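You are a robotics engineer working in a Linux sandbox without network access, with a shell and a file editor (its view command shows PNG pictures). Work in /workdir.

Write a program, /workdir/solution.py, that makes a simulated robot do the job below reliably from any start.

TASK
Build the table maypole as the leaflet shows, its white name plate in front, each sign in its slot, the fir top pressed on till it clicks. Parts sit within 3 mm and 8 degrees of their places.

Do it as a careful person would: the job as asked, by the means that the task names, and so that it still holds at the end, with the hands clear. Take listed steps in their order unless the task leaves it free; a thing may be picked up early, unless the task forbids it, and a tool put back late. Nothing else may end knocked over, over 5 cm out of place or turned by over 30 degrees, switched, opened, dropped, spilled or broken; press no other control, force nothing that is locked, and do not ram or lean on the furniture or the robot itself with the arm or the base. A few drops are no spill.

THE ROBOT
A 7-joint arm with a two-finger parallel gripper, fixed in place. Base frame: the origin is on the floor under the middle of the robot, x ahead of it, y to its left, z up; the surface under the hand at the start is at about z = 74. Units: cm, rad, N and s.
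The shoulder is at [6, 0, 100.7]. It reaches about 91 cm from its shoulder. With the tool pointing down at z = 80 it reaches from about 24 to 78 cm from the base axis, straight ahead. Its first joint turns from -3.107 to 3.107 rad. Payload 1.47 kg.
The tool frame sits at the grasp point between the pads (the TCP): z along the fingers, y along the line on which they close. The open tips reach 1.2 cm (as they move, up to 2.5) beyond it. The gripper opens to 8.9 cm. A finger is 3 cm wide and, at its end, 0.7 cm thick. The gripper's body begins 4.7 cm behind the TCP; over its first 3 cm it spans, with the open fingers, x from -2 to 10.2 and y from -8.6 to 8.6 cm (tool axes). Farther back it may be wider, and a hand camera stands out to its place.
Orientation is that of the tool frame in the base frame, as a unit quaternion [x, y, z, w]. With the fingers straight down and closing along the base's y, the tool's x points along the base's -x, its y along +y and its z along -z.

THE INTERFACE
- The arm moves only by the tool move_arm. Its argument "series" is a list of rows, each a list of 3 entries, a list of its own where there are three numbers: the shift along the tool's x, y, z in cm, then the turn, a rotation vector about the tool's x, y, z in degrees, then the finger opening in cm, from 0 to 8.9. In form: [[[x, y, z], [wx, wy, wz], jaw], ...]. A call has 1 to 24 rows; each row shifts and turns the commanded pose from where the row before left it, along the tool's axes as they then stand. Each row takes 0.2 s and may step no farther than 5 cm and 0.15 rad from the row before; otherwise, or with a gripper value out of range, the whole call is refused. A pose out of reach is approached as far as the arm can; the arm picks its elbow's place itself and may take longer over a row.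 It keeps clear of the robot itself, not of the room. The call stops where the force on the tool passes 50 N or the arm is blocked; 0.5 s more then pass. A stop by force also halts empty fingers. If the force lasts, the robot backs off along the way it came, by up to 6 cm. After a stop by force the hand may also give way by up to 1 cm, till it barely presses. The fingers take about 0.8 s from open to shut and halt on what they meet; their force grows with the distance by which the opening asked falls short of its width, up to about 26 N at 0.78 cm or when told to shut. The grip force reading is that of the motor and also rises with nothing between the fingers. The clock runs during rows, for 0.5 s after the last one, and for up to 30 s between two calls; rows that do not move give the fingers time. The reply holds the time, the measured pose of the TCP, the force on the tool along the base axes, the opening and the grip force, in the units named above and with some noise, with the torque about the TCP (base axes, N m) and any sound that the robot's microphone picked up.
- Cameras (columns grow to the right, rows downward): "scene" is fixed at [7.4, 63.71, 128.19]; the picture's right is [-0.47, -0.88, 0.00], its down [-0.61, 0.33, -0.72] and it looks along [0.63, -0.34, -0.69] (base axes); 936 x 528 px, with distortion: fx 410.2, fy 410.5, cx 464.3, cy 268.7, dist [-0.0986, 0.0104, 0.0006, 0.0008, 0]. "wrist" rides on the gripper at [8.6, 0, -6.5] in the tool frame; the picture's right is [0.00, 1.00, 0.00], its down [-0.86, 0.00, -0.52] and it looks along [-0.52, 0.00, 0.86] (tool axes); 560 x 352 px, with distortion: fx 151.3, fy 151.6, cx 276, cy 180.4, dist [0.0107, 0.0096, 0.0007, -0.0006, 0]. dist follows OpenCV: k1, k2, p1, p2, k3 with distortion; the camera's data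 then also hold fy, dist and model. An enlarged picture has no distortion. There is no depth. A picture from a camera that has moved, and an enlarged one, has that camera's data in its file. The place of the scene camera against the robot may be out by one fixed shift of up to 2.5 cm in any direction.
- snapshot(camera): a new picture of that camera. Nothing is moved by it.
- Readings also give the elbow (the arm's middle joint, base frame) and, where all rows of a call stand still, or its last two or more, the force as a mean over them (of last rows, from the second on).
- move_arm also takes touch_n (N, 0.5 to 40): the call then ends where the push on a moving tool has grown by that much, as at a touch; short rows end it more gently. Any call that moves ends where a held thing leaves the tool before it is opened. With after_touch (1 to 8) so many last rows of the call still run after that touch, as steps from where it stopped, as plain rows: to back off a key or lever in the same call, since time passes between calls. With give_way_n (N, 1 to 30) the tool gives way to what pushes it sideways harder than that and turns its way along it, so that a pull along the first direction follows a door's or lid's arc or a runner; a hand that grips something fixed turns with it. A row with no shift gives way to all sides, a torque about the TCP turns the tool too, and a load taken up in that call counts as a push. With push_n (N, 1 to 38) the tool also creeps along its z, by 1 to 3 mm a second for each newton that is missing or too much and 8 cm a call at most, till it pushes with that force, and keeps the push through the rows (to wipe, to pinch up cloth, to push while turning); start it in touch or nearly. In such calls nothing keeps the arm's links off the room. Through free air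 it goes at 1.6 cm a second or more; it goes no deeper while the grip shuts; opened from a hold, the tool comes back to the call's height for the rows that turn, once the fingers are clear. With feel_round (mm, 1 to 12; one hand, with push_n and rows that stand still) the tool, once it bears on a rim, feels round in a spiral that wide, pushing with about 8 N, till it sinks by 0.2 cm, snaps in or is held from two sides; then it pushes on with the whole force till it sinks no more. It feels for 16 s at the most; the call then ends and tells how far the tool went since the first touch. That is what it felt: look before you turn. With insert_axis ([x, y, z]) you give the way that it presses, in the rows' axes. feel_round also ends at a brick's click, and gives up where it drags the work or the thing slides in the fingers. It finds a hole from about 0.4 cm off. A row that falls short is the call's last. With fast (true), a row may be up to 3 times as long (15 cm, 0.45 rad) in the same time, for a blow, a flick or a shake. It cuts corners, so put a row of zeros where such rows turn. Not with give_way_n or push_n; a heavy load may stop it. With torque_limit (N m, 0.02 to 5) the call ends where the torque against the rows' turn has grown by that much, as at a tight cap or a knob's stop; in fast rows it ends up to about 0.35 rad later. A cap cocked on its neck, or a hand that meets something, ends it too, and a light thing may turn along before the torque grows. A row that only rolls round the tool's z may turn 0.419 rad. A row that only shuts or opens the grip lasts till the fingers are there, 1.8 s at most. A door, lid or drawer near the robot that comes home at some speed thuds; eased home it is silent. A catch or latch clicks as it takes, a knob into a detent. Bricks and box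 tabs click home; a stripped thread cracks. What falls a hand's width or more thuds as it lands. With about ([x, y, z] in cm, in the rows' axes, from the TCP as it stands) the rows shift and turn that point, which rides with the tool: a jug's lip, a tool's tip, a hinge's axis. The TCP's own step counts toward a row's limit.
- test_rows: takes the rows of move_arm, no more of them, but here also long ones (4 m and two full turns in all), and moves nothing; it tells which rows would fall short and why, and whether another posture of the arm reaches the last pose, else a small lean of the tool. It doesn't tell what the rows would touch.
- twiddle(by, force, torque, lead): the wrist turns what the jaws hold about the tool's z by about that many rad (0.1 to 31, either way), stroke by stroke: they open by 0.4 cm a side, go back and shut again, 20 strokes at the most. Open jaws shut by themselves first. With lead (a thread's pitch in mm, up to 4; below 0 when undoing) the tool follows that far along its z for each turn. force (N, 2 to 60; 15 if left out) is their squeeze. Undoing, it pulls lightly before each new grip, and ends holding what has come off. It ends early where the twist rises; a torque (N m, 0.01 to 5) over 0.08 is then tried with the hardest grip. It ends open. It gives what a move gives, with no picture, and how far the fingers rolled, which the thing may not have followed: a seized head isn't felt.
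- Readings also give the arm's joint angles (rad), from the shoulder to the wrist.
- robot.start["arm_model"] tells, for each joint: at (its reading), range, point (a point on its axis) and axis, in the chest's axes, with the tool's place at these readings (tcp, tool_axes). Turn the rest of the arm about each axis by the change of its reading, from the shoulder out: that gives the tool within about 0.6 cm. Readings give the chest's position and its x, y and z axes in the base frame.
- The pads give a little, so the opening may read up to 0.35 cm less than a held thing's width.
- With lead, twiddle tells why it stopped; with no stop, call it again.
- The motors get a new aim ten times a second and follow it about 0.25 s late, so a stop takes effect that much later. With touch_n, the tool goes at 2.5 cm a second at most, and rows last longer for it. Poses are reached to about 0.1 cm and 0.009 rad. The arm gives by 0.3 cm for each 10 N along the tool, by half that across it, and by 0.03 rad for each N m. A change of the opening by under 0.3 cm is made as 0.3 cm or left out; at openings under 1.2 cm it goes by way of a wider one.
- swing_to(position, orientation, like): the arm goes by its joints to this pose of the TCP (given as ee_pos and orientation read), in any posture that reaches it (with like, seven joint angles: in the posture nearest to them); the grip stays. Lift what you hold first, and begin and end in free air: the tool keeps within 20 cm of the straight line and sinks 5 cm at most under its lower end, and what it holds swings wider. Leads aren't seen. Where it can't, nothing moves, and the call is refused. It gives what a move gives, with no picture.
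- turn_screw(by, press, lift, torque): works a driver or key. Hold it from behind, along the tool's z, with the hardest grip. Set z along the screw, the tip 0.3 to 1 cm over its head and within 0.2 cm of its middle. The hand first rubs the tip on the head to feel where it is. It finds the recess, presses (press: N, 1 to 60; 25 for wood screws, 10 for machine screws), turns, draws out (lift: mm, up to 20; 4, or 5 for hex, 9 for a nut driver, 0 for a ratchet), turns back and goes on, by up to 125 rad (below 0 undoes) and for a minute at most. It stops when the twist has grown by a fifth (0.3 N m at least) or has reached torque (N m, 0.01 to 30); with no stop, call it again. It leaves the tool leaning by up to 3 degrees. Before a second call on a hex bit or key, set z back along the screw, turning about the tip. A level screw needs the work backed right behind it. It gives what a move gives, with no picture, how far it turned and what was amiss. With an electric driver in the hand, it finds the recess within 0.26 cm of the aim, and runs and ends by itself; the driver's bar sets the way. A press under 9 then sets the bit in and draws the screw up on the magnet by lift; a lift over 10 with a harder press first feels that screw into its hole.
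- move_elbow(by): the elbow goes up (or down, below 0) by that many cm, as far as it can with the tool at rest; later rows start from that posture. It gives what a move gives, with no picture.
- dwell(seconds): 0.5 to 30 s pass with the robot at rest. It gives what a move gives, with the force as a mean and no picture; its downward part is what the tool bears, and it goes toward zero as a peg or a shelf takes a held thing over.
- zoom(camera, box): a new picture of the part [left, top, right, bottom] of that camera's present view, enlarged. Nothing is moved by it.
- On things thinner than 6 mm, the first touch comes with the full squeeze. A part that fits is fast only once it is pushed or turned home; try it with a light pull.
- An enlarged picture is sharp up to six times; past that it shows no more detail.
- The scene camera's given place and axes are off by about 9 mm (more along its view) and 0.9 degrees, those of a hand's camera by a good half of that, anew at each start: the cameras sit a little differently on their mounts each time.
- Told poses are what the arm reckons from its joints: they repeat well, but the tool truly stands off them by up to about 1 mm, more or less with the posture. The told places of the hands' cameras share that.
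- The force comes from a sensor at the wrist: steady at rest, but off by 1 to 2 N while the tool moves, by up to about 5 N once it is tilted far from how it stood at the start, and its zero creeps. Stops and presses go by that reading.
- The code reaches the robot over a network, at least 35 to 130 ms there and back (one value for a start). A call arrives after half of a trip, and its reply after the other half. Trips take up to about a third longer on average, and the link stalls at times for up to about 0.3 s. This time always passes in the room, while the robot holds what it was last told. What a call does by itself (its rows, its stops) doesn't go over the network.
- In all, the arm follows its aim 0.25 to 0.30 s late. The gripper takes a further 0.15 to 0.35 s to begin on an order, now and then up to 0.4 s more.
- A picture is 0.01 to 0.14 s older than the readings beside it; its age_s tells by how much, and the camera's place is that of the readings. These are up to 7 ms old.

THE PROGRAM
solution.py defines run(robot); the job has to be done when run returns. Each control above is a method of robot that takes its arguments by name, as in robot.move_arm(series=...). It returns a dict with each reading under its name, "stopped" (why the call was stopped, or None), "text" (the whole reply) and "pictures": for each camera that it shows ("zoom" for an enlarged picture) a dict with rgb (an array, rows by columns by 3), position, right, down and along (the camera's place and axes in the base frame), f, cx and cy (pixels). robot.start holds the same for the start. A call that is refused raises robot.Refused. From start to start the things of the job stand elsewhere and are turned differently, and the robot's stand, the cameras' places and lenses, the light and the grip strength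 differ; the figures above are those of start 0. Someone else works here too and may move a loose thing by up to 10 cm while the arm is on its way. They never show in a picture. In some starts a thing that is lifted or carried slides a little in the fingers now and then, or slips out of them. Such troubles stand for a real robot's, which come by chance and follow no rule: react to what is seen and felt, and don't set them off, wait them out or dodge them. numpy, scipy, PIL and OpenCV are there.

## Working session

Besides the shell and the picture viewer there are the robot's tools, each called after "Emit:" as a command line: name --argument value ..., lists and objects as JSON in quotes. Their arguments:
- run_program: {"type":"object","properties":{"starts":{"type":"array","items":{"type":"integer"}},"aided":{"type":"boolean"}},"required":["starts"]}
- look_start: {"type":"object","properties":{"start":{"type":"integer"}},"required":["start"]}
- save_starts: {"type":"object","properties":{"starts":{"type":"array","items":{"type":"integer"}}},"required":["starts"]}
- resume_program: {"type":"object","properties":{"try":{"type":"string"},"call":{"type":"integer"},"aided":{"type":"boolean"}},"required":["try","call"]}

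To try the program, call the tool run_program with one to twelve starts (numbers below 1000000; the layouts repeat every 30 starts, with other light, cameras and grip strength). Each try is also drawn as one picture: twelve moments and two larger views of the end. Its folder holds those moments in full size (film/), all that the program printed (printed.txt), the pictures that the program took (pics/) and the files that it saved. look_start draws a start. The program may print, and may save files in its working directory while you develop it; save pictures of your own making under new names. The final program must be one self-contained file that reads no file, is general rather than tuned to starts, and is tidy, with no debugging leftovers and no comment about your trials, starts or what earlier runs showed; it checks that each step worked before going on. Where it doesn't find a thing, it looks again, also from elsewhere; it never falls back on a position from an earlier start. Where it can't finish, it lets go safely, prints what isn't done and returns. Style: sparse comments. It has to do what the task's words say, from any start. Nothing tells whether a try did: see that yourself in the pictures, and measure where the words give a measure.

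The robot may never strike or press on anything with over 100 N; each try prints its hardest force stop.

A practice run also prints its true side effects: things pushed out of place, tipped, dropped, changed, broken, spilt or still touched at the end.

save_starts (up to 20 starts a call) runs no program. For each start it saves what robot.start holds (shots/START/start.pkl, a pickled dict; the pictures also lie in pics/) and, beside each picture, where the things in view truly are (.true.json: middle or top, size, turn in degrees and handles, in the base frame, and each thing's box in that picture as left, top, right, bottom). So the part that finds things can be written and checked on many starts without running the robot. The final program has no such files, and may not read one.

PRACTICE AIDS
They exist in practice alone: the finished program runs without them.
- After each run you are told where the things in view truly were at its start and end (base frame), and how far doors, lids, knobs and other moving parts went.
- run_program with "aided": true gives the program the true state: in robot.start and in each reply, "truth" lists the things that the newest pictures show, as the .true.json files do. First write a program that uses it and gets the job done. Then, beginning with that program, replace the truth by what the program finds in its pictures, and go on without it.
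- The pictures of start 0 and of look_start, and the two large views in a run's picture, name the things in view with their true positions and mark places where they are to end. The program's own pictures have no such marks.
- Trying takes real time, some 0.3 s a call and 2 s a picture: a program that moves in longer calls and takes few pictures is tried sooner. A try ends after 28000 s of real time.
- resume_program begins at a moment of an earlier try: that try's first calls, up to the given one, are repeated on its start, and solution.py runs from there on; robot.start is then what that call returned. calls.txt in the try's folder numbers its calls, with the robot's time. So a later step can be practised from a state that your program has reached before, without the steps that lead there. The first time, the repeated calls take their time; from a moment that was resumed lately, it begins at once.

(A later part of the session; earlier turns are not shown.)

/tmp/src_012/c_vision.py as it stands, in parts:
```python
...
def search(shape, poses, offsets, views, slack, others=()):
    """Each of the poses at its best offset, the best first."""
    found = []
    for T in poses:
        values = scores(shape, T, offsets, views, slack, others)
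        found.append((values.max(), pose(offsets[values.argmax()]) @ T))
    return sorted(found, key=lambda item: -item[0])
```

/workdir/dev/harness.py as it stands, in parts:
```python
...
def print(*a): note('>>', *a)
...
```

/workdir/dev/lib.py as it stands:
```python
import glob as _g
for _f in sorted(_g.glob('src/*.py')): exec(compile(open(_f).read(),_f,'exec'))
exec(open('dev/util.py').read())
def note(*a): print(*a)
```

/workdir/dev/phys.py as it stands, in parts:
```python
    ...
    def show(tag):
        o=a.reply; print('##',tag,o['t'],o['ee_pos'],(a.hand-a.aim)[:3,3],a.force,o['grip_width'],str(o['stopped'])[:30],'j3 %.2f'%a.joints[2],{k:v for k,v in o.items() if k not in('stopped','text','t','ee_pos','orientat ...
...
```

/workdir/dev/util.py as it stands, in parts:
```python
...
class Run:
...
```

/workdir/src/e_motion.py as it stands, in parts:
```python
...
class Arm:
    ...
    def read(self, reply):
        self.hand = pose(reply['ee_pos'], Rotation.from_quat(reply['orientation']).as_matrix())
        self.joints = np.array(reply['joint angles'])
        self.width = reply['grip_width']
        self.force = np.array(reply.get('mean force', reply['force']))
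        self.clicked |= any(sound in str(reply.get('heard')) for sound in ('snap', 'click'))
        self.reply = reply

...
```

```bash
cd /workdir; cat > dev/show.sh <<'E'
#!/bin/bash
# show.sh RUN from to [grep -v pattern]
awk -v a=$2 -v b=$3 '{n=substr($1,2)+0; if(n>=a&&n<=b)print}' runs/$1/notes.txt | grep -Ev "${4:-XXXX}" | sed -E 's/ +/ /g; s/ [0-9]+s\]/]/; s/\[ /[/g; s/ \]/]/g; s/(-?)0\.([0-9])/\1.\2/g' | cut -c1-190
E
chmod +x dev/show.sh; dev/show.sh 014_start14 600 1057 ' take | down |in hand' | awk '/peck/{n++; if(n>9&&n<24)next} {print}'; dev/show.sh 014_start2 255 392 | head -60
```

```text
[605] inspect pole tip .81 [18.87 66.33 81.26] lean 0 yaw -87.2 err [.07 .13 -.14] yaw -46.0 tilt 0 .80 free (.02 -.02 .26|-.6 -.1 37.9)
[605] grip .01 1.0 3.4 tilt 0 yaw 18.0
[625] mate (.06 -.02 -.00|-.1 .0 -1.0) .74
[635] peck [-.01 .03 -.23] [.4 .7 .2]
[638] peck [-.04 .01 -.22] [.4 .7 0.]
[647] peck [-.08 .01 -.22] [.4 .7 .2]
[655] peck [.02 .04 -.2] [.6 .7 -.1]
[659] peck [-.01 .05 -.24] [.2 .7 -.3]
[662] peck [-.01 .01 -.23] [.7 .7 0.]
[666] peck [-.02 -.01 -.27] [.7 .5 .4]
[674] peck [-.03 .06 -.14] [.3 .4 0.]
[678] peck [.03 -.04 -.15] [.5 .6 -.1]
[771] peck [-.02 .02 -.24] [.4 .5 -.1]
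[780] peck [-.04 .05 -.33] [.1 .6 -.4]
[788] peck [-.03 .01 -.25] [.3 .2 -.3]
[792] peck [-.02 .02 -.68] [.4 .6 -.7]
[793] twist 31.5
[803] inspect pole tip .77 [3.44 38.94 95.99] lean 0 yaw -127.6 err [.04 .04 -.01] yaw -124.0 tilt 0 .69 free (.02 -.02 .09|.2 .7 1.3)
[803] off seat [.05 -.02 -.01] .1 skew -7.6
[803] TOUCH UP True
[815] twist -7.6
[822] inspect pole tip .81 [3.39 38.98 95.94] lean 0 yaw -128.3 err [-.01 .08 -.06] yaw -132.0 tilt 0 .80 free (.00 -.00 .02|.0 .3 .8)
[822] off seat [-.02 -.04 -.06] .0 skew -6.8
[822] TOUCH UP True
[836] twist -6.8
[844] inspect pole tip .76 [3.44 38.97 96.02] lean 0 yaw -127.9 err [.04 .07 .02] yaw -138.0 tilt 0 .71 free (.01 -.01 .09|.3 .7 6.2)
[844] off seat [.02 -0. .02] .1 skew -7.3
[849] inspect long cross arm .32 [3.41 38.85 82.45] lean 0 yaw 134.9 err [.01 -.05 -.05] yaw 141.0 tilt 0 .33 free (-.01 .01 -.03|-2.5 2.3 -.4)
[854] inspect short cross arm .81 [3.37 38.98 89.17] lean 5 yaw 138.8 err [-.03 .08 -.03] yaw -41.0 tilt 0 .81 free (.00 -.00 -.00|.0 .0 .0)
[859] inspect red bell sign .81 [26.99 42.03 91.19] lean 0 yaw -41.0 err [-.01 .13 -.01] yaw -41.0 tilt 0 .81 free (-.00 .00 -.00|.3 .4 -.0)
[859] TOUCH UP False
[864] inspect short cross arm .84 [3.41 38.97 89.18] lean 0 yaw 138.7 err [.01 .07 -.02] yaw -41.0 tilt 0 .83 free (.00 .01 -.01|2.3 -2.4 .2)
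[868] inspect black flower sign .67 [33.79 35.96 91.15] lean 0 yaw -4.8 err [-.01 .06 -.05] yaw -41.0 tilt 0 .67 free (.01 -.01 .00|-.6 -.4 -.0)
[868] TOUCH UP False
[868] STEP large wreath
[874] inspect large wreath .76 [42.18 48.05 75.26] lean 0 yaw 22.1 err [-.02 .05 -.14] yaw -158.0 tilt 0 .66 free (.02 .05 .12|-.1 -.2 .1)
[874] grip .41 1.8 4.2 tilt -7 yaw .0
[897] mate (-.05 -.09 -.00|-.1 .1 -.6) .82
[906] peck [-.08 -.03 -.68] [-.1 .1 -.6]
[915] inspect large wreath .67 [3.41 39.02 96.57] lean 0 yaw 45.2 err [.01 .12 -.13] yaw -135.0 tilt 0 .65 free (-.01 .01 .01|-.5 .9 -.5)
[915] off seat [-.04 .07 -.09] .1 skew -.4
[915] STEP small wreath
[921] inspect small wreath .72 [6.88 9.91 75.26] lean 0 yaw 5.0 err [-.02 .01 -.14] yaw -13.0 tilt 0 .68 free (-.00 .01 .06|-.4 .4 -.1)
[921] grip .01 1.8 4.2 tilt 0 yaw -67.5
[947] mate (.06 .09 .00|.0 -.1 -.7) .69
[956] peck [.03 .03 -.74] [-.1 .6 -.7]
[963] inspect small wreath .68 [3.47 39.02 99.47] lean 0 yaw 134.3 err [.07 .12 -.03] yaw -45.0 tilt 0 .68 free (-.01 -.01 -.03|-.5 .0 .4)
[963] off seat [-.02 .03 0.] .0 skew .5
[963] STEP fir top
[968] inspect fir top .83 [59.65 25.44 76.76] lean 0 yaw -6.8 err [-.05 .04 -.04] yaw -49.0 tilt 0 .81 free (.00 .01 .03|-.2 .2 .7)
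[968] grip .0 3.6 6.0 tilt 0 yaw 22.5
[991] mate (-.03 -.06 -.00|-.1 .0 -.4) .69
[993] >> Trying again: the fir top slid in the fingers
[999] mate (.02 -.04 -.00|-.0 .0 -.1) .65
[1008] peck [.01 0. -.66] [-.1 .2 -.7]
[1010] press [-.08 -.03 -.04] [.13 .25 2.78] None
[1011] press [-.03 -.05 -.04] [-.18 .17 4.69] None
[1012] press [0. .02 -.04] [-.28 0. 6.32] None
[1013] press [-.03 0. -.05] [-.21 .01 8.79] None
[1014] press [.03 0. -.06] [-.29 -.01 1.19] None
[1015] press [.02 .05 -.07] [-.19 -.1 12.69] None
[1016] press [.01 .09 -.09] [-.1 -.06 14.12] None
[1017] press [.03 .14 -.09] [.02 -.08 15.29] None
[1018] !! move_arm None snap [3.5, 39.1, 103.66] 3.57
[1018] press [.08 .14 -.18] [.04 .12 17.35] snap
[1025] inspect fir top .76 [3.4 39. 103.72] lean 0 yaw 48.8 err [0. .1 -.08] yaw -2.0 tilt 0 .75 free (.00 -.00 -.00|.0 .2 2.3)
[1025] off seat [-.06 .01 -.05] .1 skew -3.9
[1031] inspect long cross arm .40 [3.41 38.85 82.45] lean 0 yaw 134.9 err [.01 -.05 -.05] yaw 141.0 tilt 0 .40 free (.00 .00 -.00|.0 .0 .0)
[1037] inspect short cross arm .86 [3.33 39.05 89.19] lean 0 yaw 139.3 err [-.07 .15 -.01] yaw -41.0 tilt 0 .85 free (-.00 .01 .00|.3 -.6 -.0)
[1046] inspect red bell sign .73 [26.88 42.07 91.12] lean 0 yaw -4.6 err [-.02 .17 -.08] yaw -41.0 tilt 0 .72 free (.06 .02 .01|1.0 -1.8 -.8)
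[1046] TOUCH UP False
[1051] inspect short cross arm .84 [3.34 39.09 89.2] lean 0 yaw 139.3 err [-.06 .19 -0.] yaw -41.0 tilt 0 .83 free (-.00 -.00 .00|-.2 -.1 .0)
[1056] inspect black flower sign .68 [33.8 36.05 91.16] lean 0 yaw -41.0 err [-.1 .15 -.04] yaw -41.0 tilt 0 .68 free (-.01 -.07 .01|-1.9 -.1 -.5)
[1056] TOUCH UP False
[1056] >> The maypole is built.
[1057] cpu 139
[259] in hand blue stein sign .88 [57.35 16.53 81.97] lean 0 yaw -5.2 err [.15 .03 .07] yaw -5.0 tilt 0 SLID .78 (-.00 -.00 -.01|.0 .3 -.2) (.11 .02 -.14|.1 .0 .1)
[264] mate (-.07 .07 -.00|.1 -.1 -.0) .78
[266] in hand blue stein sign .87 [34.66 48.86 88.48] lean 0 yaw -45.1 err [.06 .06 .08] yaw -45.0 tilt 1 .87 (-.00 .00 -.00|-.0 .1 .3) (.01 .00 -.02|-.0 -.1 .5)
[273] peck [-.07 -.04 -.6] [-.6 .3 1.1]
[274] down [-.02 .02 .49] [-.7 .3 1.7]
[275] down [-.07 -.06 .43] [-.8 1.1 2.]
[280] peck [-.05 -.02 -.6] [-.9 .5 1.5]
[281] down [-.06 .02 .41] [-1.4 1. 2.2]
[282] down [-.15 -.02 .36] [-1.5 1.3 2.2]
[284] in hand blue stein sign .88 [34.74 48.82 85.77] lean 0 yaw -44.4 err [.04 .02 .07] yaw -45.0 tilt 0 .88 (.00 -.00 .00|-.0 -.1 -.2) (.02 -.00 -.01|-.0 -.3 -.3)
[291] peck [-.1 .01 -.6] [-.6 .3 1.1]
[292] down [-.02 -.07 .49] [-.9 .6 1.3]
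[293] down [-.09 0. .41] [-1. .7 1.5]
[297] peck [-.08 .05 -.6] [-.8 .6 1.8]
[298] down [-.07 .11 .43] [-1.2 .9 2.3]
[299] down [-.17 .17 .31] [-1.4 1.4 2.7]
[301] in hand blue stein sign .89 [34.87 48.76 85.93] lean 0 yaw -44.7 err [.07 .06 .03] yaw -45.0 tilt 0 .89 (.00 -.00 -.00|.0 -.0 -.1) (.02 -.00 -.01|.0 -.2 -.1)
[308] peck [-.04 .04 -.63] [-.2 .4 .9]
[309] down [-.06 .02 .43] [-.4 .6 1.4]
[310] down [-.02 .08 .46] [-.8 .9 1.5]
[318] peck [-.07 -0. -.64] [-.4 .2 1.2]
[319] down [-.04 .02 .44] [-.6 .5 1.2]
[320] down [-0. .05 .44] [-.8 .8 1.7]
[322] in hand blue stein sign .89 [34.83 48.95 85.86] lean 0 yaw -44.6 err [.13 .05 .06] yaw -45.0 tilt 0 .89 (.00 .00 -.00|.0 -.0 -.1) (.01 .00 -.01|.0 -.2 -.1)
[324] peck [-.03 -.01 -.65] [-.6 .2 .6]
[325] down [-.05 -.04 .4] [-.4 .5 1.3]
[326] down [-.05 .01 .39] [-.6 .7 1.3]
[332] peck [-.02 .02 -.38] [.1 .1 1.1]
[334] in hand blue stein sign .88 [34.56 48.79 85.96] lean 0 yaw -44.6 err [.06 .09 .06] yaw -45.0 tilt 0 .88 (.00 .00 -.00|-.0 -.0 .0) (.02 .00 -.01|-.0 -.2 -.0)
[336] peck [-.11 .01 -.57] [-.1 .3 1.1]
[337] down [-.01 0. .57] [-.4 .4 .8]
[338] down [-.1 .04 .46] [-1. 1. 1.9]
[346] peck [-.05 -.01 -.45] [-.4 0. .9]
[348] in hand blue stein sign .88 [34.92 48.64 86.08] lean 0 yaw -44.7 err [.12 .04 .08] yaw -45.0 tilt 0 .88 (.00 .00 -.00|-.0 .0 -.0) (.01 .00 -.01|-.0 -.1 -.0)
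[355] peck [-.08 0. -.53] [-.2 .6 .8]
[356] down [-.11 .01 .53] [-.2 .3 .7]
[357] down [-.14 -.03 .51] [-.3 .4 .8]
[362] peck [-.04 .04 -.62] [-.3 1.1 1.7]
[363] down [-.12 -.02 .36] [-.7 1.2 2.2]
[364] down [-.14 .03 .33] [-.7 1. 2.5]
[366] in hand blue stein sign .88 [34.95 48.9 85.86] lean 0 yaw -44.6 err [.05 .1 .06] yaw -45.0 tilt 0 .88 (.00 -.00 -.00|.0 .0 -.0) (.01 -.00 -.01|.0 -.1 -.0)
[369] peck [-.06 -.01 -.69] [-.2 .3 1.]
[370] down [-.1 -0. .27] [-.5 .7 1.6]
[371] down [-.14 .03 .14] [-1.8 1.6 3.7]
[377] inspect blue stein sign .55 [34.64 49.09 84.64] lean 7 yaw -43.8 err [-.06 -.11 -.86] yaw -45.0 tilt 1 .55 free (.00 .00 .00|.0 .0 .0)
[377] off seat [-.19 -.2 .15] 6.9 skew -1.1
[377] grip 2.64 3.4 4.2 tilt 0 yaw 9.0
[380] take blue stein sign .65 [34.64 49.09 84.64] lean 7 yaw -43.8 err [-.06 -.11 -.86] yaw -45.0 tilt 1 (-.17 -.14 .00|.0 -.0 -.5)
[384] take blue stein sign .24 [34.47 48.95 84.64] lean 7 yaw -44.3 err [-.13 -.35 .14] yaw -44.0 tilt 5 (.00 -.00 -.00|-.0 .0 -.0)
[384] >> Trying again: the blue stein sign is no longer where it was
[389] inspect blue stein sign .59 [34.61 49.21 85.04] lean 0 yaw -43.1 err [-.09 -.09 -.46] yaw -44.0 tilt 1 .57 free (.03 -.01 .05|-.1 -1.8 -1.0)
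[389] off seat [-.34 .16 .53] .1 skew -1.8
[389] grip 2.38 3.4 4.2 tilt 0 yaw 9.0
[392] take blue stein sign .64 [34.61 49.21 85.04] lean 0 yaw -43.1 err [-.09 -.09 -.46] yaw -44.0 tilt 1 (-.08 -.05 .00|-.0 -.0 -.1)
```

```bash
cd /workdir; sed -i 's|s/(-?)0\\.(\[0-9\])/\\1.\\2/g|s/([^0-9])0\\.([0-9])/\\1.\\2/g|' dev/show.sh; tail -1 dev/show.sh; cat > dev/zs.py <<'E'
import sys,glob,re,numpy as np
np.set_printoptions(precision=2,suppress=True,linewidth=200)
rows={}
for r in sys.argv[1:]:
  for d in sorted(glob.glob(f'runs/{r}_start*')):
    L=open(d+'/notes.txt').read().splitlines(); first=False
    for l in L:
        if ' calib ' in l: rows.setdefault('table',[]).append(float(re.findall(r'\[([^\]]*)\]',l)[3].split()[2])-74)
        if 'STEP' in l: first=True
        m=re.search(r'inspect (.*?) ([\d.]+) \[.*err \[(.*?)\].*free \((.*?)\|',l)
        if m and first:
            first=False; rows.setdefault(m[1],[]).append(float(m[3].split()[2])+float(m[4].split()[2]))
for k,v in rows.items(): print(k.ljust(18),'%.2f'%np.median(v),np.array(v[:16]))
E
python3 dev/zs.py 013 014; dev/show.sh 014_start5 40 76;  dev/show.sh 014_start5 255 300; dev/show.sh 014_start14 993 993; dev/show.sh 014_start22 510 524
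```

```text
awk -v a=$2 -v b=$3 '{n=substr($1,2)+0; if(n>=a&&n<=b)print}' runs/$1/notes.txt | grep -Ev "${4:-XXXX}" | sed -E 's/ +/ /g; s/ [0-9]+s\]/]/; s/\[ /[/g; s/ \]/]/g; s/([^0-9])0\.([0-9])/\1.\2/g' | cut -c1-190
table              -0.05 [-0.05 -0.04 -0.06 -0.14 -0.06 -0.01 -0.01]
pole section       0.09 [ 3.15  0.09  0.12 -0.01 -0.04  0.07  0.09  0.01  0.38  0.09]
long cross arm     0.07 [ 0.06  0.1  -0.01 -0.01  0.08  0.33]
yellow skep sign   0.03 [0.03 0.03 0.01 0.02 0.06 0.12]
white heart sign   0.03 [0.03 0.01 0.02 0.01 0.08 0.06]
blue stein sign    0.00 [-0.01  0.01 -0.03  0.    0.07  0.05]
green fir sign     0.02 [0.02 0.09 0.01]
short cross arm    0.05 [-0.13  0.05  0.67]
red bell sign      -0.03 [-0.03 -0.03  0.11]
black flower sign  -0.07 [-0.07  0.07 -0.07]
pole tip           0.14 [0.12 0.18 0.14]
large wreath       0.08 [-0.02  0.1   0.08]
small wreath       0.06 [-0.08  0.1   0.06]
fir top            0.13 [-0.01  0.14  0.13]
[49] candidates sign holder .82 [48.5 20.8 75.]
[49] candidates red bell sign 1.04 [47.7 17.7 77.3]
[49] candidates yellow skep sign 1.06 [41.1 19.8 76.9]
[49] candidates blue stein sign .98 [49.5 23.8 77.3]
[49] candidates green fir sign 1.06 [53.9 15.7 77.3]
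[49] candidates white heart sign 1.16 [55.9 21.7 77.3] .60 [43. 25.9 77.2]
[49] candidates black flower sign .81 [43. 25.9 77.2]
[49] candidates peg board .80 [21.3 64. 75.4]
[49] candidates pole tip .70 [21.1 63.9 81.6]
[49] candidates pole section .70 [13.5 53.7 79.2] .61 [18.4 42.9 78.6]
[49] candidates pole section .61 [18.4 42.9 78.6]
[49] candidates long cross arm .85 [26.5 76. 74.6] .52 [9.3 47.8 75.5]
[49] candidates short cross arm .86 [9.2 47.8 75.4]
[49] candidates large wreath .67 [43.2 54.8 75.5]
[49] candidates small wreath .74 [26. 28. 75.4]
[49] candidates fir top .75 [63.4 35.5 76.8] .42 [63.7 36.2 76.3]
[49] STEP pole section
[55] inspect pole section .62 [13.47 53.53 78.24] lean 0 yaw 86.6 err [.07 -.17 .04] yaw 4.0 tilt 0 .60 free (-.05 .04 .34|.7 .8 1.3)
[55] grip .0 1.0 3.4 tilt 0 yaw .0
[58] take pole section .66 [13.47 53.53 78.24] lean 0 yaw 86.6 err [.07 -.17 .04] yaw 4.0 tilt 0 (-.12 -.10 .00|.0 -.0 .1)
[60] take pole section .51 [13.35 53.42 78.24] lean 0 yaw 86.7 err [-.05 -.28 .04] yaw 4.0 tilt 0 (.01 .00 .00|-.0 .0 -.3)
[64] in hand pole section .76 [13.45 53.45 81.63] lean 2 yaw 86.2 err [.05 -.25 .33] yaw -4.0 tilt 0 SLID .43 (-.00 .01 -.00|-.0 -.0 .0) (-.10 .04 -.40|-.0 1.9 .1)
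[70] mate (.05 -.03 -.00|-.0 .1 -.0) .84
[72] in hand pole section .74 [30.47 45.93 85.4] lean 0 yaw 45.5 err [-.13 -.17 .4] yaw -45.0 tilt 2 .72 (.00 .01 -.00|.0 .0 .0) (.21 .01 -.22|.1 -.8 .4)
[259] inspect long cross arm .85 [26.6 75.99 74.93] lean 1 yaw 137.5 err [-.1 -.01 .33] yaw -43.0 tilt 0 .85 free (-.00 .00 -.00|.0 .0 .0)
[259] RELAY [48.81 39.01 73.94] .0
[264] take long cross arm .88 [26.6 75.99 74.93] lean 1 yaw 137.5 err [-.1 -.01 .33] yaw -43.0 tilt 0 (.08 .04 -.00|-.0 .0 -.0)
[267] take long cross arm .83 [26.68 76.03 74.93] lean 1 yaw 137.5 err [-.02 .03 .33] yaw -43.0 tilt 0 (.00 -.01 -.00|-.0 .0 -.0)
[276] in hand long cross arm .86 [26.71 76.08 81.87] lean 1 yaw 137.7 err [.01 .08 .27] yaw -43.0 tilt 0 .83 (-.01 .07 -.00|.1 -.5 -.1) (-.13 .06 .21|.1 .1 -.1)
[288] inspect long cross arm .91 [48.84 39.11 74.59] lean 0 yaw .6 err [-.06 .01 -.01] yaw 180.0 tilt 0 .82 free (-.03 -.00 .10|-.5 .1 -.2)
[288] grip .27 2.0 4.4 tilt 0 yaw .0
[291] take long cross arm .83 [48.84 39.11 74.59] lean 0 yaw .6 err [-.06 .01 -.01] yaw 180.0 tilt 0 (-.01 -.02 .00|-.0 .0 -.2)
[294] take long cross arm .00 [48.84 39.1 74.59] lean 0 yaw .4 err [-1.56 -6.5 -.01] yaw 177.0 tilt 0 (.00 -.00 .00|.0 .0 .0)
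[294] >> Trying again: the long cross arm is no longer where it was
[300] inspect long cross arm .00 [48.84 39.1 74.59] lean 0 yaw .4 err [-1.56 -6.5 -.01] yaw 177.0 tilt 0 .00 free (-.01 .01 .02|-.8 -1.2 .3)
[993] in hand fir top .83 [30.49 39.13 108.31] lean 0 yaw 42.7 err [.09 .13 .01] yaw -3.0 tilt 0 SLID .75 (.01 .00 -.01|.0 .1 8.8) (.10 .01 -.10|-.1 -.4 1.9)
[993] >> Trying again: the fir top slid in the fingers
[516] inspect pole section .76 [30.49 67.28 75.09] lean 90 yaw 31.9 err [.09 -.02 -.01] yaw 32.0 tilt 91 .75 free (-.00 .00 .02|-.4 .8 -.0)
[516] RELAY [26.38 45.62 75.03] 1.570796326798773
[520] take pole section .83 [30.49 67.28 75.09] lean 90 yaw 31.9 err [.09 -.02 -.01] yaw 32.0 tilt 91 (-.06 .03 -.00|-.0 -.0 .2)
[524] take pole section .39 [30.43 67.31 75.09] lean 90 yaw 32.1 err [.03 .01 -.01] yaw 32.0 tilt 91 (.00 -.00 .00|.0 .0 -.0)
[524] >> Trying again: the pole section is no longer where it was
```

```bash
cd /workdir; cat > dev/t10.py <<'E'
exec(open('dev/lib.py').read())
R=Run('014_start14')
for k in (1009,1010,1011,1017,1018,1019,1020,1021): 
    l=R.log[k]; print(k,l[0],len(l[1]['series']),np.round(l[1]['series'][0][0],2),l[2]['t'],l[2]['ee_pos'],l[2]['force'],l[2]['stopped'])
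print(R.log[1011][2]['text'])
print(R.log[1018][2]['text'][:300])
E
python3 dev/t10.py;  dev/show.sh 014_start22 259 420 'candidates (?!blue)| take | down |peck' | grep -v 'in hand.*\] lean 0' | head -20; dev/show.sh 014_start22 385 440 'in hand' | tail -14
```

```text
1009 move_arm 4 [-0.  -0.   0.2] 1218.7 [30.42, 38.96, 103.84] [0.0, 0.2, 0.7] stopped in row 4: the force on the tool changed by as much as was asked; the commanded pose now lies on the row's line, as far along as the tool got
1010 move_arm 3 [-0.   -0.    0.15] 1219.9 [30.34, 38.93, 103.8] [0.1, 0.2, 3.2] None
1011 move_arm 3 [-0.   -0.    0.15] 1221.1 [30.39, 38.91, 103.8] [-0.2, 0.3, 4.9] None
1017 move_arm 3 [-0.   -0.    0.15] 1228.1 [30.45, 39.1, 103.75] [0.0, -0.1, 15.4] None
1018 move_arm 3 [-0.   -0.    0.15] 1229.3 [30.5, 39.1, 103.66] [0.1, 0.1, 17.5] None
1019 move_arm 3 [ 0.05  0.   -0.35] 1230.5 [30.4, 39.02, 103.69] [0.3, 0.6, 1.2] None
1020 move_arm 1 [0. 0. 0.] 1231.6 [30.5, 39.02, 103.6] [-0.1, 0.5, -0.4] None
1021 move_arm 19 [ 0.01  0.   -0.47] 1236.0 [30.39, 39.09, 112.55] [-0.1, 0.1, -0.8] None
t: 1221.1
ee_pos: [30.39, 38.91, 103.8]
orientation: [0.853, 0.523, 0.005, -0.002]
force: [-0.2, 0.3, 4.9]
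mean force: [-0.18, 0.17, 4.69]
torque: [-0.11, 0.01, 0.0]
grip_width: 3.57
grip_force: 28.1
joint angles: [0.929, -0.077, 0.08, 1.923, 0.005, 1.283, -0.093]
elbow: [7.51, 2.6, 130.3]
joints allow a turn about the tool's z of: [3.142, -2.967]
chest position: [0.02, -0.0, 100.71]
chest axes: [[1.0, 0.0, 0.0001], [0.0, 1.0, 0.0001], [-0.0001, -0.0001, 1.0]]
t: 1229.3
ee_pos: [30.5, 39.1, 103.66]
orientation: [0.853, 0.522, 0.011, -0.005]
force: [0.1, 0.1, 17.5]
mean force: [0.04, 0.12, 17.35]
torque: [-0.09, 0.05, 0.0]
grip_width: 3.57
grip_force: 28.1
joint angles: [0.927, -0.08, 0.08, 1.936, 0.005, 1.262, -0.093]
elbow: [7.4, 2.59, 130.3]
joints allo
[259] !! move_arm stopped in row 11: the held thing left the tool; the commanded pose is now the measured one None [54.76, 23.21, 85.07] .0
[259] >> Trying again: the blue stein sign is not in the fingers as it should be
[269] candidates black flower sign .76 [49.9 27.8 77.1] .42 [54.7 23.1 77.2]
[269] candidates blue stein sign .61 [54.7 23.1 77.3] .47 [54.5 23.4 77.8]
[273] inspect blue stein sign .65 [54.81 23.12 76.98] lean 0 yaw -43.2 err [.01 -.08 -.02] yaw -43.0 tilt 0 .65 free (.01 .01 .02|.2 -.2 -.3)
[273] grip 1.1 3.4 5.8 tilt 0 yaw 90.0
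[295] mate (-.01 .12 -.00|.0 -.0 .4) .7
[347] inspect blue stein sign .30 [34.56 56.01 84.72] lean 0 yaw -44.1 err [-.54 .51 -.48] yaw -45.0 tilt 19 .30 free (-.02 .02 .01|1.2 1.2 .2)
[356] candidates blue stein sign .48 [35.1 55.5 85.3]
[360] inspect blue stein sign .89 [35.16 55.45 85.23] lean 19 yaw -45.1 err [.06 -.05 .03] yaw -45.0 tilt 19 .89 free (-.00 .00 .00|.0 .0 .0)
[360] off seat [-.2 .17 .86] 19.0 skew .6
[360] RELAY [24.83 51.07 74.3] .9098838988712666
[373] in hand blue stein sign .69 [35.16 55.58 90.2] lean 19 yaw -45.5 err [.06 -.02 -0.] yaw -45.0 tilt 19 .67 (.00 -.00 .00|.0 .0 .0) (-.15 -.01 .08|.0 2.0 .1)
[384] inspect blue stein sign .34 [24.37 49.09 75.78] lean 52 yaw -30.3 err [.57 .79 1.48] yaw -11.0 tilt 90 .34 free (.00 .00 .00|.0 .0 .0)
[393] candidates blue stein sign .77 [23.9 48.3 74.3] .49 [24.4 47.5 74.3] .47 [23.3 47.8 74.2]
[398] inspect blue stein sign .71 [23.94 48.29 74.28] lean 90 yaw -10.0 err [.14 -.01 -.02] yaw -11.0 tilt 90 .64 free (-.01 .02 .07|.3 -.4 .2)
[398] grip 5.74 3.4 5.8 tilt -90 yaw 90.0
[418] in hand blue stein sign .82 [23.9 48.27 77.37] lean 90 yaw -10.3 err [.1 -.03 .07] yaw -10.0 tilt 90 .81 (-.02 .03 -.07|.1 .1 -.0) (.00 .04 -.11|.1 .5 -.1)
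[393] candidates blue stein sign .77 [23.9 48.3 74.3] .49 [24.4 47.5 74.3] .47 [23.3 47.8 74.2]
[398] inspect blue stein sign .71 [23.94 48.29 74.28] lean 90 yaw -10.0 err [.14 -.01 -.02] yaw -11.0 tilt 90 .64 free (-.01 .02 .07|.3 -.4 .2)
[398] grip 5.74 3.4 5.8 tilt -90 yaw 90.0
[402] take blue stein sign .84 [23.94 48.29 74.28] lean 90 yaw -10.0 err [.14 -.01 -.02] yaw -11.0 tilt 90 (-.01 -.04 .00|-.0 .0 -.2)
[409] take blue stein sign .81 [23.92 48.25 74.28] lean 90 yaw -10.2 err [.12 -.05 -.02] yaw -11.0 tilt 90 (-.03 -.00 .00|-.0 .0 -.1)
[423] mate (-.03 -.09 .01|-.1 .2 .5) .75
[432] peck [.01 -.04 -.63] [.2 .3 .1]
[433] down [-.02 -.03 -.09] [-.1 .2 .6]
[433] twist -1.0grep: warning: ? at start of expression
```

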